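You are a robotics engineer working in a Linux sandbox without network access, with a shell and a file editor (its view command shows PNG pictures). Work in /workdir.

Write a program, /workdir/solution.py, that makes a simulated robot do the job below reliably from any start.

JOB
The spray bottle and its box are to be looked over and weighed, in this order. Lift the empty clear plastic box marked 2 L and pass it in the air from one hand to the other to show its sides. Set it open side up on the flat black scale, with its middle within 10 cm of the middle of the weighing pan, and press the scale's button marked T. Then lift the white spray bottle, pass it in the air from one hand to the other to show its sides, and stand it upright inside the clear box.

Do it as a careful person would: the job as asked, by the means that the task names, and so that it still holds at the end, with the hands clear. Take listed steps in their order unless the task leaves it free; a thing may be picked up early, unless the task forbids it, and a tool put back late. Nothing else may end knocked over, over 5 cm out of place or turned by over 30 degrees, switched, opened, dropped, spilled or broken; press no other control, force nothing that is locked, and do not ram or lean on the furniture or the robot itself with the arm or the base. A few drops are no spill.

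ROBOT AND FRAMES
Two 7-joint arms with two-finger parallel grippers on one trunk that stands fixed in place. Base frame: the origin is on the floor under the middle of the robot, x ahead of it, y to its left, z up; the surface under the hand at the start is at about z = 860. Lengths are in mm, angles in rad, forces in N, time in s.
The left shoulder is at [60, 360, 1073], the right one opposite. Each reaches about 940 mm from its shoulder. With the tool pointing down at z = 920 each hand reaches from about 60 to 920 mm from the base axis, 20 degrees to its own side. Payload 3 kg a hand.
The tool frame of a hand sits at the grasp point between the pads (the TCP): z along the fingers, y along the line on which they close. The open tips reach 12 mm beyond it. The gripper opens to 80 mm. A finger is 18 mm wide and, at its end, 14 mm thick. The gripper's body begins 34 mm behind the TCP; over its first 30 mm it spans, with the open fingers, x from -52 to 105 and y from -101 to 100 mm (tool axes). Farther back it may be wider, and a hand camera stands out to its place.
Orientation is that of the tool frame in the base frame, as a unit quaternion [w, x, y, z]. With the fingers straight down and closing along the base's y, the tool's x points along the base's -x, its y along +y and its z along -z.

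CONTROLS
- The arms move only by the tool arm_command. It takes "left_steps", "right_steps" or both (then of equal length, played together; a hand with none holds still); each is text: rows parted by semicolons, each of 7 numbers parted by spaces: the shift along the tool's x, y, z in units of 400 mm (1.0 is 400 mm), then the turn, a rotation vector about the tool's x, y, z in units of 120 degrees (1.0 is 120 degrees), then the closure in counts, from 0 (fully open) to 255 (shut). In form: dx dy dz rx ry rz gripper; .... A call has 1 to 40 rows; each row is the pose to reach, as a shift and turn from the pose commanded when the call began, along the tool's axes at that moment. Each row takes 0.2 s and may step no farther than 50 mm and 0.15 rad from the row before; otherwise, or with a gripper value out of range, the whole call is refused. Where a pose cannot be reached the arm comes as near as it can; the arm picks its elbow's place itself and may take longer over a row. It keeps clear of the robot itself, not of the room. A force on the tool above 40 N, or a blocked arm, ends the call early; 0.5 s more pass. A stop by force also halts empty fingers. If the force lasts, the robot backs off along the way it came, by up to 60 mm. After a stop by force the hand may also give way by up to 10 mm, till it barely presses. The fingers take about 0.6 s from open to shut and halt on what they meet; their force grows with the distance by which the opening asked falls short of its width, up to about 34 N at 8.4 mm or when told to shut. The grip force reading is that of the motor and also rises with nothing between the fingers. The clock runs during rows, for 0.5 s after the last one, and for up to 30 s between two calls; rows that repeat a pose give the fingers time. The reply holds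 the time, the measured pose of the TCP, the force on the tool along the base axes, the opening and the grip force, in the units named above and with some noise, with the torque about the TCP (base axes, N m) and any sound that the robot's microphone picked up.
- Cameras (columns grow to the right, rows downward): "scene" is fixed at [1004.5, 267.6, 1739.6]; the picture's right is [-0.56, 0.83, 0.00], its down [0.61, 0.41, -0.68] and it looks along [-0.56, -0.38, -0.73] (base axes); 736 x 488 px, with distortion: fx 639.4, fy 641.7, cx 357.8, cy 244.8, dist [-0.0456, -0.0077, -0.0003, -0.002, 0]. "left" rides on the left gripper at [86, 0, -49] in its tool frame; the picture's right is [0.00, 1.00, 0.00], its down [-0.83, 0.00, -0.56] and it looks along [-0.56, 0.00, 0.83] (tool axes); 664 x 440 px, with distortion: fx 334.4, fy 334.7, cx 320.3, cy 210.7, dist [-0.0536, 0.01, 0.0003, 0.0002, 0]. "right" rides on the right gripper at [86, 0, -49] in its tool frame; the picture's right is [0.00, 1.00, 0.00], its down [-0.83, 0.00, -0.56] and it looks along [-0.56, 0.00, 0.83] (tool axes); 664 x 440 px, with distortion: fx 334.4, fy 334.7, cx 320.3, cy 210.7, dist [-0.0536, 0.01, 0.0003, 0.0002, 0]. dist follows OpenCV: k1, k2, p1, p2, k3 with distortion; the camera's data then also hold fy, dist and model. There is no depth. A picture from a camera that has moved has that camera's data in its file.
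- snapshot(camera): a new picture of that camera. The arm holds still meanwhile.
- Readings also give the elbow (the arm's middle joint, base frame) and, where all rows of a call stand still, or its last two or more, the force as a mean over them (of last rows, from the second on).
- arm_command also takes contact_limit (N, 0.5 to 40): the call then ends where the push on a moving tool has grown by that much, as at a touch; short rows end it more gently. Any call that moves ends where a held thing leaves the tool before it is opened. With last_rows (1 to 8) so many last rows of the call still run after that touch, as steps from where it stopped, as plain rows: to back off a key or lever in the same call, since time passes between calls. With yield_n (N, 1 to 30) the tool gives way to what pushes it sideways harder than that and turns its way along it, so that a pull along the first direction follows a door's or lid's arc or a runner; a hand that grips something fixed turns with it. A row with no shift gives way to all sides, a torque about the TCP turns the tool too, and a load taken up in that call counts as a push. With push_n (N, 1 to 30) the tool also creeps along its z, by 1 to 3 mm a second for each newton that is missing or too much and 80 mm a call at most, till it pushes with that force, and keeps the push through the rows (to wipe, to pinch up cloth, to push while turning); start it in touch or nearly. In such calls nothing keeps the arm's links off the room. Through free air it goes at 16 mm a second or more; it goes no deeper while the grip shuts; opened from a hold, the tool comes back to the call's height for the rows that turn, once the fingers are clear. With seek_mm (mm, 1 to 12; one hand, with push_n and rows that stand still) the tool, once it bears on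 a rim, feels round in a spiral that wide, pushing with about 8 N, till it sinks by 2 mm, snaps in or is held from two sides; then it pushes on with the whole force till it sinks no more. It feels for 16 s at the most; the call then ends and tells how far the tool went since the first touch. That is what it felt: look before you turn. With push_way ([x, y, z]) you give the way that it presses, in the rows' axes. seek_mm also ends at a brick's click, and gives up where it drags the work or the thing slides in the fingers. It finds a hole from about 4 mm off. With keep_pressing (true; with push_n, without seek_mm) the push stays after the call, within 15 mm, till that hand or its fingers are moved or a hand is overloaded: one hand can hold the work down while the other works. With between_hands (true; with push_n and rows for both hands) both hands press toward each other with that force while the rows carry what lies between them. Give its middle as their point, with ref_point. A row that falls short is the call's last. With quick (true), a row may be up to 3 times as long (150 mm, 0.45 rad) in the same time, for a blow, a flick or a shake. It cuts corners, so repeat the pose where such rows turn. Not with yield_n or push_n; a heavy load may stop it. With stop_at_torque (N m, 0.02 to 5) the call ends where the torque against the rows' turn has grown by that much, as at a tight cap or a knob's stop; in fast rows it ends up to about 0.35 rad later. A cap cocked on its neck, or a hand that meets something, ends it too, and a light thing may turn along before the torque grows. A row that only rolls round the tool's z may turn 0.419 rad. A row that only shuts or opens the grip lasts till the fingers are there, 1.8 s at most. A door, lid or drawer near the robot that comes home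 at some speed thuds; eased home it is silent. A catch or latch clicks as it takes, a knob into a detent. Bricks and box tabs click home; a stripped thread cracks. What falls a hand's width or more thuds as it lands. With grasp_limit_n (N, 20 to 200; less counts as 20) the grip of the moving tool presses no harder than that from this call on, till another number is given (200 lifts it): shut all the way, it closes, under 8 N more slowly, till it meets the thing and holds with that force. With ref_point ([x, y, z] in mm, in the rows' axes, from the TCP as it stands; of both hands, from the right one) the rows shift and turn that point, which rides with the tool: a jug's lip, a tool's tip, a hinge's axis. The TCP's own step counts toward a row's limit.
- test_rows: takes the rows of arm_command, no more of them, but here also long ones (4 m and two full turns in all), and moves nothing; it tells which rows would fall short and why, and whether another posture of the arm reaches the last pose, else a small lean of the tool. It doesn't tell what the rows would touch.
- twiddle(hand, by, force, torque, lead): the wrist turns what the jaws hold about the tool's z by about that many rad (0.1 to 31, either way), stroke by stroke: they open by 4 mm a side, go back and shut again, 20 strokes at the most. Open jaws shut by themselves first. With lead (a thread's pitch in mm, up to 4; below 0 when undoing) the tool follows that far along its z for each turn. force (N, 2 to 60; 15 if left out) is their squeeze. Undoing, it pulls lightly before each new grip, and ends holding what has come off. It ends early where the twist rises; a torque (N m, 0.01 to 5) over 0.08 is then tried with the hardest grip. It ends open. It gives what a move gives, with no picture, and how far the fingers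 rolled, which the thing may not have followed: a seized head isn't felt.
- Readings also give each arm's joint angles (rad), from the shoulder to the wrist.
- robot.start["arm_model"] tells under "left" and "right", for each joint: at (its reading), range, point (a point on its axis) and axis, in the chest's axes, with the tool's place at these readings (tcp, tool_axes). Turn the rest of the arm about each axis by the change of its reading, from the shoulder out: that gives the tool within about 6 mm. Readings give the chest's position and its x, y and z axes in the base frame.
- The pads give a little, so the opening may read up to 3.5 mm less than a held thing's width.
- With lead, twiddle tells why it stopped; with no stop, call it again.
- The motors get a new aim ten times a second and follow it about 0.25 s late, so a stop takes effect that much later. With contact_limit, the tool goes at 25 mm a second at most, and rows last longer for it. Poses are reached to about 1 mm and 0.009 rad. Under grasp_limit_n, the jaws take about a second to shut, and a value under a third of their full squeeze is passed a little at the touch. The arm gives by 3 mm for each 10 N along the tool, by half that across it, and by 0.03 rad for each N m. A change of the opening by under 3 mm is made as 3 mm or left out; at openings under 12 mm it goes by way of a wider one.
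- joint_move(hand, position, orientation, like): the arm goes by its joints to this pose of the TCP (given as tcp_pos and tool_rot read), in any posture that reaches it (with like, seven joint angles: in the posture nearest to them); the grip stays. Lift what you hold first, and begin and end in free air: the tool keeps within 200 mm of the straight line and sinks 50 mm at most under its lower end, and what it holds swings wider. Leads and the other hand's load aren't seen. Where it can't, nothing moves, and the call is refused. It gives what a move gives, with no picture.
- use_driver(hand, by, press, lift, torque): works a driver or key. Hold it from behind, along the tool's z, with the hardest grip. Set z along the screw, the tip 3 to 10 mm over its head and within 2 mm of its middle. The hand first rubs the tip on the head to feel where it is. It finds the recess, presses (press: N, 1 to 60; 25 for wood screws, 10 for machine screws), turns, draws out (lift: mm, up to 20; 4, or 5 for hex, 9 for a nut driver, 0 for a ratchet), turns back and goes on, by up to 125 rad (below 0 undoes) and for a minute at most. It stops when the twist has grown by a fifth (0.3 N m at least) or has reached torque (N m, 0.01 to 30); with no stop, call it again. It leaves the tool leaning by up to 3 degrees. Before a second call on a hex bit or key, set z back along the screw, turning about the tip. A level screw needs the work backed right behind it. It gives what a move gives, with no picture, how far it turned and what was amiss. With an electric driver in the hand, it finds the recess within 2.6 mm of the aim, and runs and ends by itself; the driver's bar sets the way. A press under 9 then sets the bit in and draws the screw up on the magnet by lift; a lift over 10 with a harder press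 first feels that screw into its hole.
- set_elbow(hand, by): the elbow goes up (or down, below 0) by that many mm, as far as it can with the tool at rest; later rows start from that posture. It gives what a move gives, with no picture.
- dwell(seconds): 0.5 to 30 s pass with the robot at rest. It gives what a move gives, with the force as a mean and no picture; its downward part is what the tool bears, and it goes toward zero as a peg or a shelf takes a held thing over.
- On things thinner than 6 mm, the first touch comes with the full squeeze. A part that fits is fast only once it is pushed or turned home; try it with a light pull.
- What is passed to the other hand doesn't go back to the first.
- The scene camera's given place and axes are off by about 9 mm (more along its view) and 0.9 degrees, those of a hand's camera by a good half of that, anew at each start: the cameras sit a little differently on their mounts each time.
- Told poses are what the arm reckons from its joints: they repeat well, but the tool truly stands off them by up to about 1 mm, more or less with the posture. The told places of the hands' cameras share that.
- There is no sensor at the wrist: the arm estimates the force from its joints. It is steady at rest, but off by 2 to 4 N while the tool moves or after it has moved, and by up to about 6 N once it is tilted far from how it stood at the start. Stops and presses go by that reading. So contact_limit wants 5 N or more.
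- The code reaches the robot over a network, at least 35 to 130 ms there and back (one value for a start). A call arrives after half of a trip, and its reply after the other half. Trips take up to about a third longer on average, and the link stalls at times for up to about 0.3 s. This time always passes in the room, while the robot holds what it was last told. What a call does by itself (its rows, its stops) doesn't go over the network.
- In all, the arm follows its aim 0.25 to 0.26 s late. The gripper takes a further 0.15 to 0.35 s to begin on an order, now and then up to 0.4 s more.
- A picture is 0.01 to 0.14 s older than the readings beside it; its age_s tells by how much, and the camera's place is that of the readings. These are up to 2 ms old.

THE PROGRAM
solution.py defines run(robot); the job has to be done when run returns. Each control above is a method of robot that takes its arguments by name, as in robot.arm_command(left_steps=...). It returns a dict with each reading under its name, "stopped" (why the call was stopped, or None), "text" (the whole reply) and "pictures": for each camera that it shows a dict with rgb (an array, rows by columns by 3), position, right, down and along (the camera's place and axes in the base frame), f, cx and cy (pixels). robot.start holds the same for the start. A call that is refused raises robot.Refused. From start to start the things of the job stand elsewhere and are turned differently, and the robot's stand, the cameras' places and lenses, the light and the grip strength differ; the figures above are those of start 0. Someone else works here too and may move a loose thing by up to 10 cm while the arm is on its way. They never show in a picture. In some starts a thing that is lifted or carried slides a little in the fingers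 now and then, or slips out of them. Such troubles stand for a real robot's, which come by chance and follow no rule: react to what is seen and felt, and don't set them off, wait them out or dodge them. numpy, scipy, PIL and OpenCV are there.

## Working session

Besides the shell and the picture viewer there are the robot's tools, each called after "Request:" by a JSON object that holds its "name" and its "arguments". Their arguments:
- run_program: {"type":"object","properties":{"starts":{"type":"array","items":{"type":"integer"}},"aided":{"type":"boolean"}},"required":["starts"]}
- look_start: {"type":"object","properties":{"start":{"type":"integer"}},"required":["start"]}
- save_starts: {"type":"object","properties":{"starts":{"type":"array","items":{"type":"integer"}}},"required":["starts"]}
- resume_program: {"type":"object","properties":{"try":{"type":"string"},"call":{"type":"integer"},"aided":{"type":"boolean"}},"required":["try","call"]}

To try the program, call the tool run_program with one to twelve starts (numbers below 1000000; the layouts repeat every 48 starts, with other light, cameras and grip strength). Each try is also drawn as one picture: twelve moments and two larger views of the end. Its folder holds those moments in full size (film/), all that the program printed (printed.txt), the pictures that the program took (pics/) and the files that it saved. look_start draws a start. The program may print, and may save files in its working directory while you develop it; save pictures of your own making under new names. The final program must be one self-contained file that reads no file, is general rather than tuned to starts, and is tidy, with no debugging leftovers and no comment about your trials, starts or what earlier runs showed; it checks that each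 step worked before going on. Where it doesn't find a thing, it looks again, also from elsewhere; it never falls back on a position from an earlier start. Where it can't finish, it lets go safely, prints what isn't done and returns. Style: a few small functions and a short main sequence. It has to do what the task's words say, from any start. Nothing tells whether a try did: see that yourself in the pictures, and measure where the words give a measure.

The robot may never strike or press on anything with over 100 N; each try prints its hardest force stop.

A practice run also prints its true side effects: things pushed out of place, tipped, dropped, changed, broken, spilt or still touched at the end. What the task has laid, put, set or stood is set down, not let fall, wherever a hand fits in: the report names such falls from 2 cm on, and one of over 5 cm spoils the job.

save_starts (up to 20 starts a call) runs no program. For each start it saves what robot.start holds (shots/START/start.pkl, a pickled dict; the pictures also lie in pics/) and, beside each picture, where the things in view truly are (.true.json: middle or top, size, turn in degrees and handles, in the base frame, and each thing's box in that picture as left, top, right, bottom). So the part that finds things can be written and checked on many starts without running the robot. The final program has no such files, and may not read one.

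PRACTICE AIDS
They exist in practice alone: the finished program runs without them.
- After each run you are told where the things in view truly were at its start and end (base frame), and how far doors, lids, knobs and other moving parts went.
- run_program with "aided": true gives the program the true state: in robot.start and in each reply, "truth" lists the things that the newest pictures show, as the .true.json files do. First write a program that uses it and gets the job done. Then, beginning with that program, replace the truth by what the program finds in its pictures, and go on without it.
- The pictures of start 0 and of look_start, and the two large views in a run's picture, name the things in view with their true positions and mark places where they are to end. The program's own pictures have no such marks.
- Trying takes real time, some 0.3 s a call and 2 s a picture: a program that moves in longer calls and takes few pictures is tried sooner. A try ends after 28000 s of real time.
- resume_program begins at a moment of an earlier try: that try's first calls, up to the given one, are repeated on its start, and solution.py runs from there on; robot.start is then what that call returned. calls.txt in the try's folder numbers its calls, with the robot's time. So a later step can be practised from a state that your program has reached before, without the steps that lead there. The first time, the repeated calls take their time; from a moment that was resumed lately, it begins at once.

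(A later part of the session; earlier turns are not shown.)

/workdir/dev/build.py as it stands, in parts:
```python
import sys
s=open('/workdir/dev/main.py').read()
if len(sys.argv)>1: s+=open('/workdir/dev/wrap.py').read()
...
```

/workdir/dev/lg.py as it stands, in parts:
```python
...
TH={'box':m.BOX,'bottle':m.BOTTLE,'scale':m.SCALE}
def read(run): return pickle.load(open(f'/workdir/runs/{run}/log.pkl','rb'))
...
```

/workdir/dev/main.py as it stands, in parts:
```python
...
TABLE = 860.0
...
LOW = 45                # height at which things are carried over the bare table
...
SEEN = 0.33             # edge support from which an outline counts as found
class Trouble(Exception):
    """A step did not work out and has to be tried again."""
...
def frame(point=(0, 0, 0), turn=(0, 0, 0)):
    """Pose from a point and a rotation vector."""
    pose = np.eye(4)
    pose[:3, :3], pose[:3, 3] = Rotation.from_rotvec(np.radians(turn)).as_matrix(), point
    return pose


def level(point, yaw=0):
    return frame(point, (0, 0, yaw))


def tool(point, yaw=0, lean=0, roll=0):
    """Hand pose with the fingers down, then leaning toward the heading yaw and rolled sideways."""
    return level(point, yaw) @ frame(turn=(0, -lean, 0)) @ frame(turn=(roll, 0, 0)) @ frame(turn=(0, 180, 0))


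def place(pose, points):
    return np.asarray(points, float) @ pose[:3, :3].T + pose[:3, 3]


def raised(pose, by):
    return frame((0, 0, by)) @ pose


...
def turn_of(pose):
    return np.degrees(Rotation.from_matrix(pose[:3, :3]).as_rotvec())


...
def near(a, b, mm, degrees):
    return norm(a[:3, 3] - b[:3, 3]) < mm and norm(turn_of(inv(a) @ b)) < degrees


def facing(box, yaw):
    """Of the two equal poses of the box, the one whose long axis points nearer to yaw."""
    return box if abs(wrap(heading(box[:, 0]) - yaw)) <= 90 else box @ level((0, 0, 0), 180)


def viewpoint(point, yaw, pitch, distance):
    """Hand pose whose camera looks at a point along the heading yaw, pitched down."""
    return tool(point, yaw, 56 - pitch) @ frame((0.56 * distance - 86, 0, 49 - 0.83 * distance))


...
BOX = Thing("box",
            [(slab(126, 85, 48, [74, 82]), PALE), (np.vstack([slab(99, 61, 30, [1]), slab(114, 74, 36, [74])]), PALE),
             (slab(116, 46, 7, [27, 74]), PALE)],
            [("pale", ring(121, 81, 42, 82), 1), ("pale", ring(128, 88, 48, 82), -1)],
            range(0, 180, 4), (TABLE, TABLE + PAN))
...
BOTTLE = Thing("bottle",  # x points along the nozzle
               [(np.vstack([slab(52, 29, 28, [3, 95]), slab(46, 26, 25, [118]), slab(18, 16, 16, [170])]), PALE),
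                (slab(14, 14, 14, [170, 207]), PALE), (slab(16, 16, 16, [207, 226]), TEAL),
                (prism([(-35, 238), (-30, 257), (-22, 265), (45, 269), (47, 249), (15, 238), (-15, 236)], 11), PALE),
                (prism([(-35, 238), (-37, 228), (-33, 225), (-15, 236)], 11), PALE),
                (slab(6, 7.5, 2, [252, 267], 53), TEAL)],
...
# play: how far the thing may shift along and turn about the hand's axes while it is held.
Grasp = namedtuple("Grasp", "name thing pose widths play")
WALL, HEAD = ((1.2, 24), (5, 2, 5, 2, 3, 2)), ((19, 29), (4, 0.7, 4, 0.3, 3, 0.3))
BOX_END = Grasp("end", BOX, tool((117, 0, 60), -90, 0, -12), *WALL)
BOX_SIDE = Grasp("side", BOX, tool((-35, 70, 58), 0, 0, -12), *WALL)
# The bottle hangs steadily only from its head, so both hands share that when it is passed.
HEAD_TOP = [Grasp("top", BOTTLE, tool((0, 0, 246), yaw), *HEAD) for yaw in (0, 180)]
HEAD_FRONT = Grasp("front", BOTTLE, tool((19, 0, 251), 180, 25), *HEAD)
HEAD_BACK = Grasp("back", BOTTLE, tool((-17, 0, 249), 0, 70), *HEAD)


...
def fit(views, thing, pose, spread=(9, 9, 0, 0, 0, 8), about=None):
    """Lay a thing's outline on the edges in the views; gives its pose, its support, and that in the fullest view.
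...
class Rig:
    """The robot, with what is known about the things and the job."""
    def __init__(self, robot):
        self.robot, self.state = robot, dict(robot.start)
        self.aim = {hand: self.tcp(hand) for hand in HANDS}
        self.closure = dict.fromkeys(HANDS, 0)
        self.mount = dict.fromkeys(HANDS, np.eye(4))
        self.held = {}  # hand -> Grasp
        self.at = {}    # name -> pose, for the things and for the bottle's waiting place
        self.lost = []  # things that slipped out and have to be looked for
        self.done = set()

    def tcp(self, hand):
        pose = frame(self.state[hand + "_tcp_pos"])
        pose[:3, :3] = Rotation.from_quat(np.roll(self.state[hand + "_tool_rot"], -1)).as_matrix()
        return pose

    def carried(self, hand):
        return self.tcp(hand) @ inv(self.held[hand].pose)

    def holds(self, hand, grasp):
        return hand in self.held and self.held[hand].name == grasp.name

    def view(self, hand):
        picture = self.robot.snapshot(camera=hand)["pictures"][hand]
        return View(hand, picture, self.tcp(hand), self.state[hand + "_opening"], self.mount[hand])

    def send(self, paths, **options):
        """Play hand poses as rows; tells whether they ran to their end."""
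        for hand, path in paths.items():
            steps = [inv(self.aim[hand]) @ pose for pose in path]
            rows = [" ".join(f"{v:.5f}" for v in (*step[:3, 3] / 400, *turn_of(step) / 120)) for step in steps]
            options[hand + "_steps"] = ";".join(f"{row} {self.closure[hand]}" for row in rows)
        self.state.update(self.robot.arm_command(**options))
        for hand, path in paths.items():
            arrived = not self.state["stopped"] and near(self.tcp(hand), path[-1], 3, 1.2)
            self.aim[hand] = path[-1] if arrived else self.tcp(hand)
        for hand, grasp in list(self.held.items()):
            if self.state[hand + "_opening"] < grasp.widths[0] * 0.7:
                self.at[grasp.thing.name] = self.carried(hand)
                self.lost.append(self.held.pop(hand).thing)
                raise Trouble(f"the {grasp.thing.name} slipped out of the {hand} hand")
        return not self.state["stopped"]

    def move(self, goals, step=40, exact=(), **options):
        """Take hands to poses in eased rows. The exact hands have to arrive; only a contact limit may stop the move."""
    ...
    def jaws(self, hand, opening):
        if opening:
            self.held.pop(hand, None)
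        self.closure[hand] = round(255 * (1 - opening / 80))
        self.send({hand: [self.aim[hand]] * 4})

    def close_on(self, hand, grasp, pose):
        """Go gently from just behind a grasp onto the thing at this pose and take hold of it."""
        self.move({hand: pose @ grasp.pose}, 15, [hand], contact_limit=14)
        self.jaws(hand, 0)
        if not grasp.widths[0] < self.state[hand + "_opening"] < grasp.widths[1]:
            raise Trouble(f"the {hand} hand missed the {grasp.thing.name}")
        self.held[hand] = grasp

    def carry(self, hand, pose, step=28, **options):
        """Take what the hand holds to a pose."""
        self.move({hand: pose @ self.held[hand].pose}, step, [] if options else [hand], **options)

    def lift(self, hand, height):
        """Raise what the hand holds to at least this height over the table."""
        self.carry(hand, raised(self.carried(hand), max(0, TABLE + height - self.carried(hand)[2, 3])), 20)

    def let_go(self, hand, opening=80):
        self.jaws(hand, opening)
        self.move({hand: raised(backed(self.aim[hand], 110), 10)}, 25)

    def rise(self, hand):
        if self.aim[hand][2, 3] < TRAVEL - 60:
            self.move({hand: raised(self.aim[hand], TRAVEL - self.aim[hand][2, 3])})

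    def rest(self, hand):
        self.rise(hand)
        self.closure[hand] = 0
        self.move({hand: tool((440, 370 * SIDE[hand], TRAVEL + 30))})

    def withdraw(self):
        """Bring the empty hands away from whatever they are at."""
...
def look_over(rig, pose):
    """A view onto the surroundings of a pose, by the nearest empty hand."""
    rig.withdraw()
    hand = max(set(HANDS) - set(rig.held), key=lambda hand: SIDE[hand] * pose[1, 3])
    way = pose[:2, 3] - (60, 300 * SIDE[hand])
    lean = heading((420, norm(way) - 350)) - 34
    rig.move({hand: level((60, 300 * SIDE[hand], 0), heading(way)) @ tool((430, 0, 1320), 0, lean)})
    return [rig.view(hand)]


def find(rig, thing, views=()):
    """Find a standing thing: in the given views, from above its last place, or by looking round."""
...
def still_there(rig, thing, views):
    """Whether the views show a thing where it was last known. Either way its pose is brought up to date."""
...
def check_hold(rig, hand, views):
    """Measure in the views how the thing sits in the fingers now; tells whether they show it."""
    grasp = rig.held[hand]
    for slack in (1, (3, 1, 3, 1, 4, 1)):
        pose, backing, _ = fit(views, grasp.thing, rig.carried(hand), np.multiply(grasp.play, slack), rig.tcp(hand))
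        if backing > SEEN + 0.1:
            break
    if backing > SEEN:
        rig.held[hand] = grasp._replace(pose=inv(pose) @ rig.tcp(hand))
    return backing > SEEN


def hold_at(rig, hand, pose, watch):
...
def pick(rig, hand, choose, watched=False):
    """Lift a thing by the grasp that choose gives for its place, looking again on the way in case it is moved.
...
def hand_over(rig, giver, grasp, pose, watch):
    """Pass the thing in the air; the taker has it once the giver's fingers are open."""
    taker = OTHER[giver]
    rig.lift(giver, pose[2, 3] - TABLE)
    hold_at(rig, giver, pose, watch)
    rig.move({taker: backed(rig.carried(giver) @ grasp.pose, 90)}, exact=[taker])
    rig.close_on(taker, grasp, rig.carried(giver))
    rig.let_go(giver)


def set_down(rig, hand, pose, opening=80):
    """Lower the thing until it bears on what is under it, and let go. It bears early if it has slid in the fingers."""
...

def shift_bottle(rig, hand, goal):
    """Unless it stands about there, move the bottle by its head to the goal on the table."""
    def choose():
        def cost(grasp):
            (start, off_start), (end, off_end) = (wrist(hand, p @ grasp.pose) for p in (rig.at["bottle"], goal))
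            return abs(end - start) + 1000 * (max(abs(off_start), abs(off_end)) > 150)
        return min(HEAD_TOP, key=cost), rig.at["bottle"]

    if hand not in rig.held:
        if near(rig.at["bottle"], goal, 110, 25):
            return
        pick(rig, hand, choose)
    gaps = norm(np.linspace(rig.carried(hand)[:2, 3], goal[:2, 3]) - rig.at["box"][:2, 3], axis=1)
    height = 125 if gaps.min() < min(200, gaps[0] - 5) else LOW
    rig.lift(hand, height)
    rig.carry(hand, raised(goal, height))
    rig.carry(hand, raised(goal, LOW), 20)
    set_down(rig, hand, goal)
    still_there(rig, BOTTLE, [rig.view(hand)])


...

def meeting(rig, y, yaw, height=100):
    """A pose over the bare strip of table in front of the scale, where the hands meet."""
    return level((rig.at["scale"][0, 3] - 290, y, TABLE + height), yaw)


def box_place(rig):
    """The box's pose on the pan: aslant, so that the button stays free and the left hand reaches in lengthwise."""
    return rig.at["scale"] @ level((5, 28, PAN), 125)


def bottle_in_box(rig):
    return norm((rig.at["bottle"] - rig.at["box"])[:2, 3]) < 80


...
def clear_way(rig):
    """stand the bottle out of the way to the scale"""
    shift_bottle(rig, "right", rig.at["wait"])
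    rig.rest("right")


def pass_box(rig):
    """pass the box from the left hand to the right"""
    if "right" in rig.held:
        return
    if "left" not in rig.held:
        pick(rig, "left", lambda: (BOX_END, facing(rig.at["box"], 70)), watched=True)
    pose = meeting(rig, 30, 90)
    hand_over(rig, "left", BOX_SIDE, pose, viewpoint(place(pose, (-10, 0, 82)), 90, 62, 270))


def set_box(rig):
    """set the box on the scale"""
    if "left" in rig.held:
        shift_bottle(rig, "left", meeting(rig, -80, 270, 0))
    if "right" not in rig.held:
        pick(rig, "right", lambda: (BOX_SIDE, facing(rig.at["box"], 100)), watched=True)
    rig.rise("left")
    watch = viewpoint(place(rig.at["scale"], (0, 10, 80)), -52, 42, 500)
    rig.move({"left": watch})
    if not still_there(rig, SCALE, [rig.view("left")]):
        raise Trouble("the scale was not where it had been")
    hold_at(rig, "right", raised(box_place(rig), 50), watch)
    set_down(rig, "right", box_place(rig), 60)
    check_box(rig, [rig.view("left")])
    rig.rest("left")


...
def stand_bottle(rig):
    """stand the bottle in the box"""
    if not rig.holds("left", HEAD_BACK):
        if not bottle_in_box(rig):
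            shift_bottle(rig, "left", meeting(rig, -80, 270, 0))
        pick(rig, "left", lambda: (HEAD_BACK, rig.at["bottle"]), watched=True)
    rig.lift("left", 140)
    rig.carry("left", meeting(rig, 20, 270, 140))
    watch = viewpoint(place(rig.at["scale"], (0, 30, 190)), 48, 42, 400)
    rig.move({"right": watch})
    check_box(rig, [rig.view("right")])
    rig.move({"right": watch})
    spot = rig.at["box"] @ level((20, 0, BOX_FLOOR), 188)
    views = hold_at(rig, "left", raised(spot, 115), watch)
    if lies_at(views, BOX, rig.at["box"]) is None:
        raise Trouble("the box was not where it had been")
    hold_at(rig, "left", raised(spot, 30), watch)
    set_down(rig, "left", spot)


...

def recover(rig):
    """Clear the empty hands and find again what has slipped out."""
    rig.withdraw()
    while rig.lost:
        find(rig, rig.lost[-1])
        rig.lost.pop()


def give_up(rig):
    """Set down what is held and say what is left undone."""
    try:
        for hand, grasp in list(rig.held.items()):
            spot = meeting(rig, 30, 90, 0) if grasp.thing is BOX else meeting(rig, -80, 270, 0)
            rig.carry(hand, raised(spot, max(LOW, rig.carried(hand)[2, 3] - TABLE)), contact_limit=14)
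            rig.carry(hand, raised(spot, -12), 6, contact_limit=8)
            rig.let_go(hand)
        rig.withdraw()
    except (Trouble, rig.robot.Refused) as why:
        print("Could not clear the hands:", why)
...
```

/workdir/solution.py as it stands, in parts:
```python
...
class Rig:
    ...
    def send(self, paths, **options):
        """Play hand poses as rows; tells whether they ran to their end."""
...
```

```bash
cd /workdir; python3 - <<'E'
s=open('dev/main.py').read()
def rep(a,b):
    global s
    assert s.count(a)==1,(s.count(a),a)
    s=s.replace(a,b)
rep('''Grasp = namedtuple("Grasp", "name thing pose widths play")
WALL, HEAD = ((1.2, 24), (5, 2, 5, 2, 3, 2)), ((19, 29), (4, 0.7, 4, 0.3, 3, 0.3))
BOX_END = Grasp("end", BOX, tool((117, 0, 60), -90, 0, -12), *WALL)
BOX_SIDE = Grasp("side", BOX, tool((-35, 70, 58), 0, 0, -12), *WALL)
# The bottle hangs steadily only from its head, so both hands share that when it is passed.
HEAD_TOP = [Grasp("top", BOTTLE, tool((0, 0, 246), yaw), *HEAD) for yaw in (0, 180)]
HEAD_FRONT = Grasp("front", BOTTLE, tool((19, 0, 251), 180, 25), *HEAD)
HEAD_BACK = Grasp("back", BOTTLE, tool((-17, 0, 249), 0, 70), *HEAD)
''','''Grasp = namedtuple("Grasp", "thing pose widths play")
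WALL_PLAY, HEAD_PLAY = (5, 2, 5, 2, 3, 2), (4, 0.7, 4, 0.3, 3, 0.3)
BOX_END = Grasp(BOX, tool((117, 0, 60), -90, 0, -12), (1.2, 24), WALL_PLAY)
BOX_SIDE = Grasp(BOX, tool((-35, 70, 58), 0, 0, -12), (1.2, 9), WALL_PLAY)
# The bottle hangs steadily only from its head, so both hands share that when it is passed.
HEAD_TOP = [Grasp(BOTTLE, tool((0, 0, 246), yaw), (19, 29), HEAD_PLAY) for yaw in (0, 180)]
HEAD_FRONT = Grasp(BOTTLE, tool((19, 0, 251), 180, 25), (19, 29), HEAD_PLAY)
HEAD_BACK = Grasp(BOTTLE, tool((-17, 0, 249), 0, 70), (19, 29), HEAD_PLAY)
''')
rep('''        self.held = {}  # hand -> Grasp
        self.at = {}    # name -> pose, for the things and for the bottle's waiting place
        self.lost = []  # things that slipped out and have to be looked for
''','''        self.held = {}   # hand -> Grasp
        self.hold = {}   # hand -> its pose in the frame of the held thing, as last seen
        self.width = {}  # hand -> its opening when it took hold
        self.at = {}     # name -> pose, for the things and for the bottle's waiting place
        self.lost = []   # things that slipped out and have to be looked for
''')
rep('''        return self.tcp(hand) @ inv(self.held[hand].pose)

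    def holds(self, hand, grasp):
        return hand in self.held and self.held[hand].name == grasp.name
''','''        return self.tcp(hand) @ inv(self.hold[hand])
''')
rep('''        for hand, grasp in list(self.held.items()):
            if self.state[hand + "_opening"] < grasp.widths[0] * 0.7:
                self.at[grasp.thing.name] = self.carried(hand)
                self.lost.append(self.held.pop(hand).thing)
                raise Trouble(f"the {grasp.thing.name} slipped out of the {hand} hand")
        return not self.state["stopped"]
''','''        for hand in list(self.held):
            self.feel(hand)
        return not self.state["stopped"]

    def feel(self, hand):
        """The opening tells when the held thing has slipped out, or has tipped and prised the fingers apart."""
        opening, name = self.state[hand + "_opening"], self.held[hand].thing.name
        if opening < self.held[hand].widths[0] * 0.7:
            self.at[name] = self.carried(hand)
            self.lost.append(self.held.pop(hand).thing)
            raise Trouble(f"the {name} slipped out of the {hand} hand")
        if opening > self.width[hand] + 3:
            self.width[hand] = opening
            raise Trouble(f"the {name} has tipped in the {hand} hand")
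''')
rep('''        self.held[hand] = grasp

''','''        self.held[hand], self.hold[hand], self.width[hand] = grasp, grasp.pose, self.state[hand + "_opening"]

''')
rep('''self.move({hand: pose @ self.held[hand].pose}, step''','''self.move({hand: pose @ self.hold[hand]}, step''')
rep('''        self.jaws(hand, opening)
        self.move({hand: raised(backed''','''        if self.closure[hand]:
            self.jaws(hand, opening)
        self.move({hand: raised(backed''')
rep('''    grasp = rig.held[hand]
    for slack in (1, (3, 1, 3, 1, 4, 1)):
        pose, backing, _ = fit(views, grasp.thing, rig.carried(hand), np.multiply(grasp.play, slack), rig.tcp(hand))
        if backing > SEEN + 0.1:
            break
    if backing > SEEN:
        rig.held[hand] = grasp._replace(pose=inv(pose) @ rig.tcp(hand))
    return backing > SEEN
''','''    grasp = rig.held[hand]
    fits = [fit(views, grasp.thing, rig.carried(hand), np.multiply(grasp.play, slack), rig.tcp(hand))
            for slack in (1, (3, 1, 3, 1, 4, 1), (1, 2, 2, 4, 1, 1))]
    pose, backing, _ = next(each for each in fits if each[1] > max(other[1] for other in fits) - 0.04)
    if backing > SEEN:
        rig.hold[hand] = inv(pose) @ rig.tcp(hand)
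    if not near(rig.hold[hand], grasp.pose, 35, 13):
        raise Trouble(f"the {grasp.thing.name} hangs askew in the {hand} hand")
    return backing > SEEN
''')
rep('''    rig.close_on(taker, grasp, rig.carried(giver))
    rig.let_go(giver)
''','''    rig.close_on(taker, grasp, rig.carried(giver))
    rig.jaws(giver, 80)
''')
rep('''def shift_bottle(rig, hand, goal):
''','''def put_down(rig, hand, goal):
    """Take what the hand holds to a goal on the table, over the box if that is in the way."""
    box = rig.at["box"]
    gaps = norm(np.linspace(rig.carried(hand)[:2, 3], goal[:2, 3]) - box[:2, 3], axis=1)
    crosses = rig.held[hand].thing is BOTTLE and gaps.min() < np.clip(gaps[0] - 5, 100, 200)
    rig.lift(hand, box[2, 3] - TABLE + 125 if crosses else LOW)
    rig.carry(hand, raised(goal, rig.carried(hand)[2, 3] - TABLE))
    rig.carry(hand, raised(goal, LOW), 20)
    set_down(rig, hand, goal)


def shift_bottle(rig, hand, goal):
''')
rep('''    if hand not in rig.held:
        if near(rig.at["bottle"], goal, 110, 25):
            return
        pick(rig, hand, choose)
    gaps = norm(np.linspace(rig.carried(hand)[:2, 3], goal[:2, 3]) - rig.at["box"][:2, 3], axis=1)
    height = 125 if gaps.min() < min(200, gaps[0] - 5) else LOW
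    rig.lift(hand, height)
    rig.carry(hand, raised(goal, height))
    rig.carry(hand, raised(goal, LOW), 20)
    set_down(rig, hand, goal)
    still_there(rig, BOTTLE, [rig.view(hand)])
''','''    if not near(rig.at["bottle"], goal, 110, 25):
        pick(rig, hand, choose)
        put_down(rig, hand, goal)
        still_there(rig, BOTTLE, [rig.view(hand)])
''')
rep('''def meeting(rig, y, yaw, height=100):
    """A pose over the bare strip of table in front of the scale, where the hands meet."""
    return level((rig.at["scale"][0, 3] - 290, y, TABLE + height), yaw)
''','''def meeting(rig, thing, height=100):
    """The thing's pose over the bare strip of table in front of the scale, where the hands meet."""
    y, yaw = (30, 90) if thing is BOX else (-80, 270)
    return level((rig.at["scale"][0, 3] - 290, y, TABLE + height), yaw)
''')
rep('''    if "right" in rig.held:
        return
    if "left" not in rig.held:
        pick(rig, "left", lambda: (BOX_END, facing(rig.at["box"], 70)), watched=True)
    pose = meeting(rig, 30, 90)
''','''    pick(rig, "left", lambda: (BOX_END, facing(rig.at["box"], 70)), watched=True)
    pose = meeting(rig, BOX)
''')
rep('''    if "left" in rig.held:
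        shift_bottle(rig, "left", meeting(rig, -80, 270, 0))
    if "right" not in rig.held:
        pick(rig, "right", lambda: (BOX_SIDE, facing(rig.at["box"], 100)), watched=True)
    rig.rise("left")
''','''    rig.withdraw()
    if "right" not in rig.held:
        pick(rig, "right", lambda: (BOX_SIDE, facing(rig.at["box"], 100)), watched=True)
''')
rep('raised(box_place(rig), 50), watch)','raised(box_place(rig), 70), watch)')
rep('''    if "left" in rig.held:
        return
    if not rig.holds("right", HEAD_FRONT):
        shift_bottle(rig, "right", rig.at["wait"])
        pick(rig, "right", lambda: (HEAD_FRONT, rig.at["bottle"]))
        rig.carry("right", meeting(rig, -80, 270, LOW))
    pose = meeting(rig, -80, 270)
    hand_over(rig, "right", HEAD_BACK, pose, viewpoint(place(pose, (0, 0, 160)), -45, 30, 370))
    rig.rest("right")
''','''    shift_bottle(rig, "right", rig.at["wait"])
    pick(rig, "right", lambda: (HEAD_FRONT, rig.at["bottle"]))
    rig.carry("right", meeting(rig, BOTTLE, LOW))
    pose = meeting(rig, BOTTLE)
    hand_over(rig, "right", HEAD_BACK, pose, viewpoint(place(pose, (0, 0, 160)), -45, 30, 370))
''')
rep('''    if not rig.holds("left", HEAD_BACK):
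        if not bottle_in_box(rig):
            shift_bottle(rig, "left", meeting(rig, -80, 270, 0))
''','''    rig.withdraw()
    if "left" not in rig.held:
        if not bottle_in_box(rig):
            shift_bottle(rig, "left", meeting(rig, BOTTLE, 0))
''')
rep('''rig.carry("left", meeting(rig, 20, 270, 140))''','''rig.carry("left", frame((0, 100, 0)) @ meeting(rig, BOTTLE, 140))''')
rep('''def recover(rig):
    """Clear the empty hands and find again what has slipped out."""
    rig.withdraw()
    while rig.lost:
        find(rig, rig.lost[-1])
        rig.lost.pop()


def give_up(rig):
    """Set down what is held and say what is left undone."""
    try:
        for hand, grasp in list(rig.held.items()):
            spot = meeting(rig, 30, 90, 0) if grasp.thing is BOX else meeting(rig, -80, 270, 0)
            rig.carry(hand, raised(spot, max(LOW, rig.carried(hand)[2, 3] - TABLE)), contact_limit=14)
            rig.carry(hand, raised(spot, -12), 6, contact_limit=8)
            rig.let_go(hand)
        rig.withdraw()
    except''','''def free_hands(rig):
    """Put down what is held, the way it was taken so that it settles however it hangs, and clear the hands."""
    rig.withdraw()
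    for hand, grasp in list(rig.held.items()):
        rig.hold[hand] = grasp.pose
        waits = grasp.thing is BOTTLE and hand == "right"
        put_down(rig, hand, rig.at["wait"] if waits else meeting(rig, grasp.thing, 0))
        rig.rest(hand)


def recover(rig):
    """Free the hands and find again what has slipped out."""
    free_hands(rig)
    while rig.lost:
        find(rig, rig.lost[-1])
        rig.lost.pop()


def give_up(rig):
    try:
        free_hands(rig)
    except''')
open('dev/main.py','w').write(s)
E
grep -n "meeting(" dev/main.py; awk 'length>120' dev/main.py; wc -l dev/main.py; cat dev/faults.py; cat dev/build.py
```

```text
655:def meeting(rig, thing, height=100):
691:    pose = meeting(rig, BOX)
748:    rig.carry("right", meeting(rig, BOTTLE, LOW))
749:    pose = meeting(rig, BOTTLE)
758:            shift_bottle(rig, "left", meeting(rig, BOTTLE, 0))
761:    rig.carry("left", frame((0, 100, 0)) @ meeting(rig, BOTTLE, 140))
794:        put_down(rig, hand, rig.at["wait"] if waits else meeting(rig, grasp.thing, 0))
829 dev/main.py

# ======== dev fault injection (practice only)
_F={454:('stand_bottle','left',2,'after'),582:('set_box','right',1,'before'),480:('set_box','right',1,'after'),
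    451:('stand_bottle','left',3,'after'),498:('pass_bottle','right',4,'after'),399:('box_off',),472:('blind',)}
_carry0,_cb0,_ch0,_run1=Rig.carry,check_box,check_hold,run
_N={}
def _drop(s,hand):
    print('INJECT drop',hand)
    s.state.update(s.robot.arm_command(**{hand+'_steps':';'.join(['0 0 0 0 0 0 110']*4+['0 0 0 0 0 0 255']*4)}))
    s.send({hand:[s.aim[hand]]})
def _carry(s,hand,*a,**k):
    f=_ST.get('fault') or ('',); hit=False
    if f[:2]==(_ST['step'],hand):
        _N['n']=_N.get('n',0)+1; hit=_N['n']==f[2]
    if hit and f[3]=='before': _drop(s,hand)
    _carry0(s,hand,*a,**k)
    if hit and f[3]=='after': _drop(s,hand)
Rig.carry=_carry
def check_box(rig,views):
    if _ST.get('fault')==('box_off',) and _ST['step']=='stand_bottle':
        _ST['fault']=None; print('INJECT box off'); rig.done-={set_box,press_tare}; raise Trouble('injected')
    _cb0(rig,views)
def check_hold(rig,hand,views):
    ok=_ch0(rig,hand,views)
    if _ST.get('fault')==('blind',):
        _N['b']=_N.get('b',0)+1
        if _N['b']%3: print('INJECT blind'); return False
    return ok
def run(robot):
    for t in robot.start.get('truth',[]):
        if t['name']=='finished parts box': _ST['fault']=_F.get(round(t['centre'][0]))
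    print('FAULT',_ST.get('fault')); _run1(robot)
import sys
s=open('/workdir/dev/main.py').read()
if len(sys.argv)>1: s+=open('/workdir/dev/wrap.py').read()
open('/workdir/solution.py','w').write(s)
```

```bash
cd /workdir/dev; cat > t21.py <<'E'
import sys,glob,collections,time,numpy as np
from multiprocessing import Pool
from numpy.linalg import inv,norm
import lg, main as m
SL=eval(sys.argv[1]) if len(sys.argv)>1 else (1,(3,1,3,1,4,1),(1,2,2,4,1,1))
def job(run):
    out=[]; cnt=collections.Counter()
    for e in lg.read(run):
        fs=[f for f in e['fits'] if len(f[5])==2]
        if not fs: continue
        name,_,T,q,_,(sp,tcp)=max(fs,key=lambda f:f[3])
        if q<0.5: continue
        cnt[e['step']]+=1
        if cnt[e['step']]>(2 if e['step']=='stand_bottle' else 1): continue
        v=lg.view(e); th=lg.TH[name]; play=m.WALL_PLAY if name=='box' else m.HEAD_PLAY
        down=inv(tcp)[:3,:3]@(0,0,-1)
        if name=='box':
            sg=-1 if e['step']=='pass_box' else 1
            # sign so that the free side goes down
            sg=1 if m.place(tcp@m.frame(turn=(5,0,0))@inv(tcp)@T,(0,0,41))[2]<m.place(T,(0,0,41))[2] else -1
            cases={'none':np.eye(4),'tip14':m.frame(turn=(sg*14,0,0)),'tip26':m.frame(turn=(sg*26,0,0)),'slide18':m.frame(down*18),'slide12tip10':m.frame(down*12,(sg*10,0,0)),'swing15':m.frame(turn=(0,15,0))}
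        else: cases={'none':np.eye(4),'slide18':m.frame(down*18),'swing8':m.frame(turn=(0,8,0)),'swing-15':m.frame(turn=(0,-15,0))}
        for c,D in cases.items():
            start=tcp@inv(D)@inv(tcp)@T
            fits=[m.fit([v],th,start,np.multiply(play,s),tcp) for s in SL]
            P,b,_=next(f for f in fits if f[1]>max(o[1] for o in fits)-0.04)
            d=inv(T)@P; c0=(0,0,60) if name=='box' else (0,0,135)
            out.append((e['step']+str(cnt[e['step']]),c,b,norm(m.place(d,c0)-c0),norm(m.turn_of(d)),run))
    return out
if __name__=='__main__':
    runs=[r.split('/')[-2] for r in sorted(glob.glob('/workdir/runs/01[67]_*/log.pkl'))]
    R=collections.defaultdict(list)
    with Pool() as p:
        for o in p.map(job,runs):
            for r in o: R[r[:2]].append(r[2:])
    for k,v in R.items():
        good=[x for x in v if x[0]>m.SEEN and x[1]<8 and x[2]<4]; unseen=[x for x in v if x[0]<=m.SEEN]; bad=[x for x in v if x not in good and x not in unseen]
        print('%-14s %-13s n%d good %d (qmin %.2f) unseen %d bad %d'%(*k,len(v),len(good),min([x[0] for x in good],default=0),len(unseen),len(bad)),['%.2f/%.0f/%.0f'%x[:3] for x in bad][:8])
E
nproc; export OMP_NUM_THREADS=1; time python3 t21.py
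```

```text
2
pass_box1      none          n22 good 22 (qmin 0.59) unseen 0 bad 0 []
pass_box1      tip14         n22 good 22 (qmin 0.59) unseen 0 bad 0 []
pass_box1      tip26         n22 good 22 (qmin 0.59) unseen 0 bad 0 []
pass_box1      slide18       n22 good 22 (qmin 0.59) unseen 0 bad 0 []
pass_box1      slide12tip10  n22 good 22 (qmin 0.59) unseen 0 bad 0 []
pass_box1      swing15       n22 good 22 (qmin 0.59) unseen 0 bad 0 []
set_box1       none          n22 good 22 (qmin 0.52) unseen 0 bad 0 []
set_box1       tip14         n22 good 12 (qmin 0.52) unseen 0 bad 10 ['0.54/1/5', '0.53/1/4', '0.51/1/5', '0.54/1/4', '0.56/1/4', '0.54/1/4', '0.57/1/4', '0.54/1/5']
set_box1       tip26         n22 good 17 (qmin 0.55) unseen 0 bad 5 ['0.36/7/26', '0.40/14/23', '0.43/4/18', '0.40/14/24', '0.35/11/25']
set_box1       slide18       n22 good 22 (qmin 0.51) unseen 0 bad 0 []
set_box1       slide12tip10  n22 good 22 (qmin 0.50) unseen 0 bad 0 []
set_box1       swing15       n22 good 22 (qmin 0.51) unseen 0 bad 0 []
stand_bottle1  none          n22 good 22 (qmin 0.63) unseen 0 bad 0 []
stand_bottle1  slide18       n22 good 22 (qmin 0.62) unseen 0 bad 0 []
stand_bottle1  swing8        n22 good 22 (qmin 0.63) unseen 0 bad 0 []
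stand_bottle1  swing-15      n22 good 22 (qmin 0.63) unseen 0 bad 0 []
stand_bottle2  none          n22 good 22 (qmin 0.65) unseen 0 bad 0 []
stand_bottle2  slide18       n22 good 22 (qmin 0.64) unseen 0 bad 0 []
stand_bottle2  swing8        n22 good 22 (qmin 0.65) unseen 0 bad 0 []
stand_bottle2  swing-15      n22 good 22 (qmin 0.65) unseen 0 bad 0 []
pass_bottle1   none          n17 good 17 (qmin 0.49) unseen 0 bad 0 []
pass_bottle1   slide18       n17 good 17 (qmin 0.49) unseen 0 bad 0 []
pass_bottle1   swing8        n17 good 17 (qmin 0.52) unseen 0 bad 0 []
pass_bottle1   swing-15      n17 good 17 (qmin 0.50) unseen 0 bad 0 []
real	1m20.585s
user	2m21.088s
sys	0m1.124s
```

```bash
cd /workdir; python3 - <<'E'
s=open('dev/main.py').read()
def rep(a,b):
    global s
    assert s.count(a)==1,(s.count(a),a)
    s=s.replace(a,b)
rep('''        for hand in list(self.held):
            self.feel(hand)
        return not self.state["stopped"]

    def feel(self, hand):
        """The opening tells when the held thing has slipped out, or has tipped and prised the fingers apart."""
        opening, name = self.state[hand + "_opening"], self.held[hand].thing.name
        if opening < self.held[hand].widths[0] * 0.7:
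            self.at[name] = self.carried(hand)
            self.lost.append(self.held.pop(hand).thing)
            raise Trouble(f"the {name} slipped out of the {hand} hand")
        if opening > self.width[hand] + 3:
            self.width[hand] = opening
            raise Trouble(f"the {name} has tipped in the {hand} hand")
''','''        for hand, grasp in list(self.held.items()):
            if self.state[hand + "_opening"] < grasp.widths[0] * 0.7:
                self.at[grasp.thing.name] = self.carried(hand)
                self.lost.append(self.held.pop(hand).thing)
                raise Trouble(f"the {grasp.thing.name} slipped out of the {hand} hand")
        return not self.state["stopped"]
''')
rep('''        """Take what the hand holds to a pose."""
        self.move({hand: pose @ self.hold[hand]}, step, [] if options else [hand], **options)
''','''        """Take what the hand holds to a pose. If it tips on the way, it prises the fingers apart."""
        self.move({hand: pose @ self.hold[hand]}, step, [] if options else [hand], **options)
        if self.state[hand + "_opening"] > self.width[hand] + 3:
            raise Trouble(f"the {self.held[hand].thing.name} has tipped in the {hand} hand")
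''')
rep('''        rig.hold[hand] = grasp.pose
        waits''','''        rig.hold[hand], rig.width[hand] = grasp.pose, np.inf
        waits''')
open('dev/main.py','w').write(s)
E
python3 dev/build.py dev
cat > dev/resume93.py <<'E'

_init0=Rig.__init__
def _init(s,robot):
    _init0(s,robot)
    s.mount={'left':frame((5.3,2.6,-10.2),(0.1,-0.2,-0.2)),'right':frame((-2.4,-4.3,-2.8),(0.2,-0.1,-0.1))}
    s.at={'scale':level((733.5,-100.5,860),0),'box':level((425,103,860),103),'bottle':level((473,-501,860),250),'wait':level((473,-501,860),250)}
    s.closure['left']=255; s.held['left']=BOX_END; s.hold['left']=BOX_END.pose; s.width['left']=17.0
    s.done={survey,clear_way}
Rig.__init__=_init
_pick0=pick
def pick(rig,hand,*a,**k):
    if hand in rig.held: return
    _pick0(rig,hand,*a,**k)
E
cat dev/resume93.py >> solution.py
```

```text
(no output)
```

Request:
{"name": "resume_program", "arguments": {"try": "019_start93", "call": 44, "aided": true}}

```text
start 93: the program ran to its end; ended at 269 s after 82 calls; force stops 0; side effects: none; picture: runs/023_start93/film.png
truly, at the start (base frame, mm): finished parts box middle [425.0, 103.0, 901.0], turned 103.0 degrees; bench scale pan top [733.0, -100.0, 878.0], turned -90.0 degrees; bench scale tare button middle [629.0, -155.0, 879.0], slid to -0.0 (shut 0.0, open 2.0); spray bottle middle [444.0, -282.0, 995.0], turned 156.0 degrees; tray top [425.0, 103.0, 864.0], turned 103.0 degrees; spray bottle trigger middle [478.0, -297.0, 1085.0], turned to -0.0 degrees (shut 0.0, open 20.0); thick printed peg middle [605.0, 155.0, 875.0], turned -90.0 degrees; printed peg middle [620.0, 205.0, 875.0], turned -90.0 degrees; printed hook middle [631.0, 84.0, 864.0], turned -140.0 degrees; printed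 hook middle [701.0, 171.0, 864.0], turned -65.0 degrees; printed test cube middle [710.0, 65.0, 870.0], turned -75.0 degrees; print head middle [841.0, -401.0, 1080.0], slid to 90.0 (shut 0.0, open 100.0); printer file button middle [702.0, -394.0, 889.0], slid to -0.0 (shut 0.0, open 2.0); printer heat button middle [702.0, -426.0, 889.0], slid to -0.0 (shut 0.0, open 2.0); filament scrap middle [633.0, -228.0, 861.0], turned -60.0 degrees; printer print button middle [702.0, -458.0, 889.0], slid to -0.0 (shut 0.0, open 2.0)
truly, at the end (base frame, mm): finished parts box middle [739.0, -67.0, 919.0], turned 126.0 degrees; bench scale pan top [733.0, -100.0, 878.0], turned -90.0 degrees; bench scale tare button middle [629.0, -155.0, 879.0], slid to -0.0 (shut 0.0, open 2.0); spray bottle middle [731.0, -48.0, 1017.0], turned 134.0 degrees; tray top [739.0, -67.0, 882.0], turned 126.0 degrees
truly, parts that move: bench scale tare button slides from 0 (shut) to 2 (open) mm: -0 at the start, -0 to 2 on the way, -0 at the end; spray bottle trigger turns from 0 (shut) to 20 (open) degrees: -0 at the start, -0 to -0 on the way, -0 at the end; print head slides from 0 (shut) to 100 (open) mm: 90 at the start, 90 to 90 on the way, 90 at the end; printer file button slides from 0 (shut) to 2 (open) mm: -0 at the start, -0 to -0 on the way, -0 at the end; printer heat button slides from 0 (shut) to 2 (open) mm: -0 at the start, -0 to -0 on the way, -0 at the end; printer print button slides from 0 (shut) to 2 (open) mm: -0 at the start, -0 to -0 on the way, -0 at the end; print bed slides from -32 (shut) to 32 (open) mm: 0 at the start, 0 to 0 on the way, 0 at the end; printer spool turns from 0 (shut) to 360 (open) degrees: -0 at the start, -0 to -0 on the way, -0 at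 the end
```

```bash
cd /workdir; cut -c1-170 runs/023_start93/printed.txt | sed 's/ q -\?[0-9].* -\?[0-9]\.[0-9] / /' | head -60
```

```text
STEP pass_box
Trouble while trying to pass the box from the left hand to the right: the box has tipped in the left hand
  r 91.0 [ 443  -15 1343] e1/0.1 Fz -0.6 op 79.9  
  r 95.0 [ 440 -371 1299] e1/0.5 Fz -0.8 op 79.9  
  l 96.5 [ 443  147 1020] e1/0.4 Fz -0.5 op 21.6  
  l 98.5 [444 147 965] e0/0.4 Fz 2.2 op 18.9  
  l 101.6 [443 146 917] e9/0.5 Fz 2.7 op 17.3 6 stopped in row 13 (left hand): TOUCH
  l 103.5 [443 147 917] e0/0.0 Fz 1.6 op 79.9  
  l 105.9 [ 443  170 1035] e1/0.0 Fz -1.2 op 79.9  
  l 108.4 [ 443  171 1269] e2/0.4 Fz 0.6 op 79.9  
  l 111.0 [ 440  372 1300] e2/0.3 Fz 1.6 op 79.9  
STEP pass_box
  l 114.3 [ 444  174 1270] e2/0.3 Fz 1.1 op 79.9  
  r 114.3 [ 367 -181 1246] e1/0.4 Fz -1.0 op 79.9  
FIT v0 box (444 30 860 y90 t0.0) -> (446 32 860 y89 t0.0) q0.55/0.55 true [445.0, 30.0, 901.0] y90.0 t0 ERR [1.1 2.3 0. ]
  l 117.1 [ 443  173 1038] e1/0.3 Fz 1.8 op 79.9  
  r 117.1 [ 367 -181 1247] e0/0.4 Fz -0.7 op 79.9  
FIT v1 box (446 32 860 y89 t0.0) -> (446 32 860 y89 t0.0) q0.57/0.57 true [445.0, 30.0, 901.0] y90.0 t0 ERR [ 1.   1.9 -0. ]
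  l 119.0 [443 159 974] e0/0.3 Fz 1.8 op 79.9  
  r 119.0 [ 367 -181 1247] e0/0.5 Fz -0.8 op 79.9  
FIT v2 box (446 32 860 y89 t0.0) -> (446 32 860 y89 t0.0) q0.57/0.57 true [445.0, 30.0, 901.0] y90.0 t0 ERR [ 0.6  2.  -0. ]
  l 122.0 [447 150 920] e1/0.4 Fz 2.8 op 79.9 14 
  l 124.1 [447 150 921] e1/0.3 Fz 3.7 op 17.3  
  l 126.3 [446 150 965] e1/0.3 Fz -3.6 op 17.3  
  r 129.6 [ 440 -371 1299] e2/0.5 Fz -1.9 op 79.9  
  l 131.6 [ 446  151 1020] e1/0.0 Fz -1.6 op 17.3  
  l 133.1 [ 444  148 1020] e1/0.5 Fz -1.1 op 17.3  
  r 137.1 [ 443  -26 1223] e0/0.1 Fz -1.5 op 79.9  
FIT v3 box (444 31 961 y90 t0.5) -> (443 29 961 y90 t1.3) q0.65/0.65 true [442.0, 31.0, 1002.0] y90.0 t1 ERR [ 0.6 -0.6  0.2]
FIT v3 box (444 31 961 y90 t0.5) -> (442 29 961 y90 t1.3) q0.65/0.65 true [442.0, 31.0, 1002.0] y90.0 t1 ERR [ 0.6 -0.7  0.3]
FIT v3 box (444 31 961 y90 t0.5) -> (442 29 961 y90 t1.4) q0.65/0.65 true [442.0, 31.0, 1002.0] y90.0 t1 ERR [ 0.5 -0.7  0.4]
  r 139.7 [ 355   -1 1108] e1/0.4 Fz 0.0 op 79.9  
  r 143.9 [ 374   -3 1021] e2/0.4 Fz 1.4 op 79.9 14 
  r 146.1 [ 373   -3 1020] e2/0.4 Fz 1.2 op 3.0  
  l 148.2 [ 443  148 1020] e1/0.3 Fz 1.1 op 79.4  
STEP set_box
  l 150.6 [ 444  171 1137] e2/0.3 Fz -0.1 op 79.4  
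  l 152.7 [ 444  172 1270] e2/0.3 Fz 0.7 op 79.4  
  l 155.3 [ 440  372 1299] e2/0.3 Fz 1.0 op 79.4  
  l 158.2 [ 563  130 1248] e2/0.2 Fz -1.1 op 79.4  
FIT v4 scale (734 -100 860 y0 t0.0) -> (734 -97 860 y1 t0.0) q0.80/0.80 true [733.0, -100.0, 878.0] ERR [0.8 3.3 0. ]
  r 163.1 [ 702 -136 1006] e2/0.1 Fz -0.7 op 3.0  
FIT v5 box (738 -67 948 y126 t0.1) -> (739 -68 948 y126 t0.9) q0.59/0.59 true [739.0, -68.0, 989.0] y126.0 t1 ERR [-0.4  0.1  0.5]
FIT v5 box (738 -67 948 y126 t0.1) -> (739 -69 948 y126 t0.8) q0.58/0.58 true [739.0, -68.0, 989.0] y126.0 t1 ERR [-0.5 -0.1  0.1]
FIT v5 box (738 -67 948 y126 t0.1) -> (739 -69 948 y126 t0.9) q0.59/0.59 true [739.0, -68.0, 989.0] y126.0 t1 ERR [-0.5 -0.1  0.2]
  r 167.3 [ 702 -135  937] e14/0.4 Fz 0.7 op 3.0 6 stopped in row 16 (right hand): TOUCH
  r 170.4 [ 703 -136  936] e1/0.5 Fz 0.4 op 59.9  
  r 172.7 [ 685 -151 1054] e2/0.5 Fz -0.7 op 59.9  
FIT v6 box (738 -69 878 y126 t0.0) -> (740 -69 878 y125 t0.0) q0.63/0.63 true [739.0, -67.0, 919.0] y126.0 t0 ERR [ 1.1 -2.   0. ]
  l 175.8 [ 440  372 1300] e2/0.3 Fz 0.3 op 79.4  
STEP press_tare
  r 179.8 [ 613 -168 1006] e2/0.7 Fz -0.4 op 0.0  
FIT v7 scale (734 -97 860 y1 t0.0) -> (735 -101 860 y-0 t0.0) q0.70/0.34 true [733.0, -100.0, 878.0] ERR [ 2.4 -1.5  0. ]
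  r 184.7 [ 636 -153  902] e1/0.6 Fz 0.0 op 0.0 14 
  r 187.7 [ 636 -153  893] e4/0.6 Fz 8.8 op 0.0 18 
  HEARD : click
  r 189.6 [ 614 -169 1002] e5/0.2 Fz -0.3 op 0.0  
FIT v8 scale (735 -101 860 y-0 t0.0) -> (735 -101 860 y0 t0.0) q0.72/0.36 true [733.0, -100.0, 878.0] ERR [ 1.7 -1.4  0. ]
  r 192.5 [ 613 -167 1270] e2/0.3 Fz -1.6 op 0.0  
  r 195.2 [ 440 -369 1301] e1/0.3 Fz -1.0 op 79.7  
```

```bash
cd /workdir
cat > dev/faults.py <<'E'

# ======== dev fault injection (practice only)
_F={454:('askew',),582:('set_box','right',1,'after'),480:('askew',),451:('box_off',),498:('pass_bottle','right',3,'after'),399:('always',),472:('stand_bottle','left',4,'after')}
_carry0,_cb0,_ch0,_run1=Rig.carry,check_box,check_hold,run
_N={}
def _drop(s,hand):
    print('INJECT drop',hand)
    s.state.update(s.robot.arm_command(**{hand+'_steps':';'.join(['0 0 0 0 0 0 110']*4+['0 0 0 0 0 0 255']*4)}))
    s.send({hand:[s.aim[hand]]})
def _carry(s,hand,*a,**k):
    f=_ST.get('fault') or ('',); hit=False
    if f[:2]==(_ST['step'],hand):
        _N['n']=_N.get('n',0)+1; hit=_N['n']==f[2]
    if hit and f[3]=='before': _drop(s,hand)
    _carry0(s,hand,*a,**k)
    if hit and f[3]=='after': _drop(s,hand)
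Rig.carry=_carry
def check_box(rig,views):
    if _ST.get('fault')==('box_off',) and _ST['step']=='stand_bottle':
        _ST['fault']=None; print('INJECT box off'); rig.done-={set_box,press_tare}; raise Trouble('injected')
    _cb0(rig,views)
def check_hold(rig,hand,views):
    ok=_ch0(rig,hand,views)
    if _ST.get('fault')==('askew',):
        k=_ST['step']; _N[k]=_N.get(k,0)+1
        if _N[k]==1 or (k=='stand_bottle' and _N[k]==3): raise Trouble('injected askew')
    if _ST.get('fault')==('always',) and _ST['step']=='set_box': raise Trouble('injected always')
    return ok
def run(robot):
    for t in robot.start.get('truth',[]):
        if t['name']=='finished parts box': _ST['fault']=_F.get(round(t['centre'][0]))
    print('FAULT',_ST.get('fault')); _run1(robot)
E
python3 dev/build.py dev; cat dev/faults.py >> solution.py; python3 -c "import ast;ast.parse(open('solution.py').read())"
```

```text
(no output)
```

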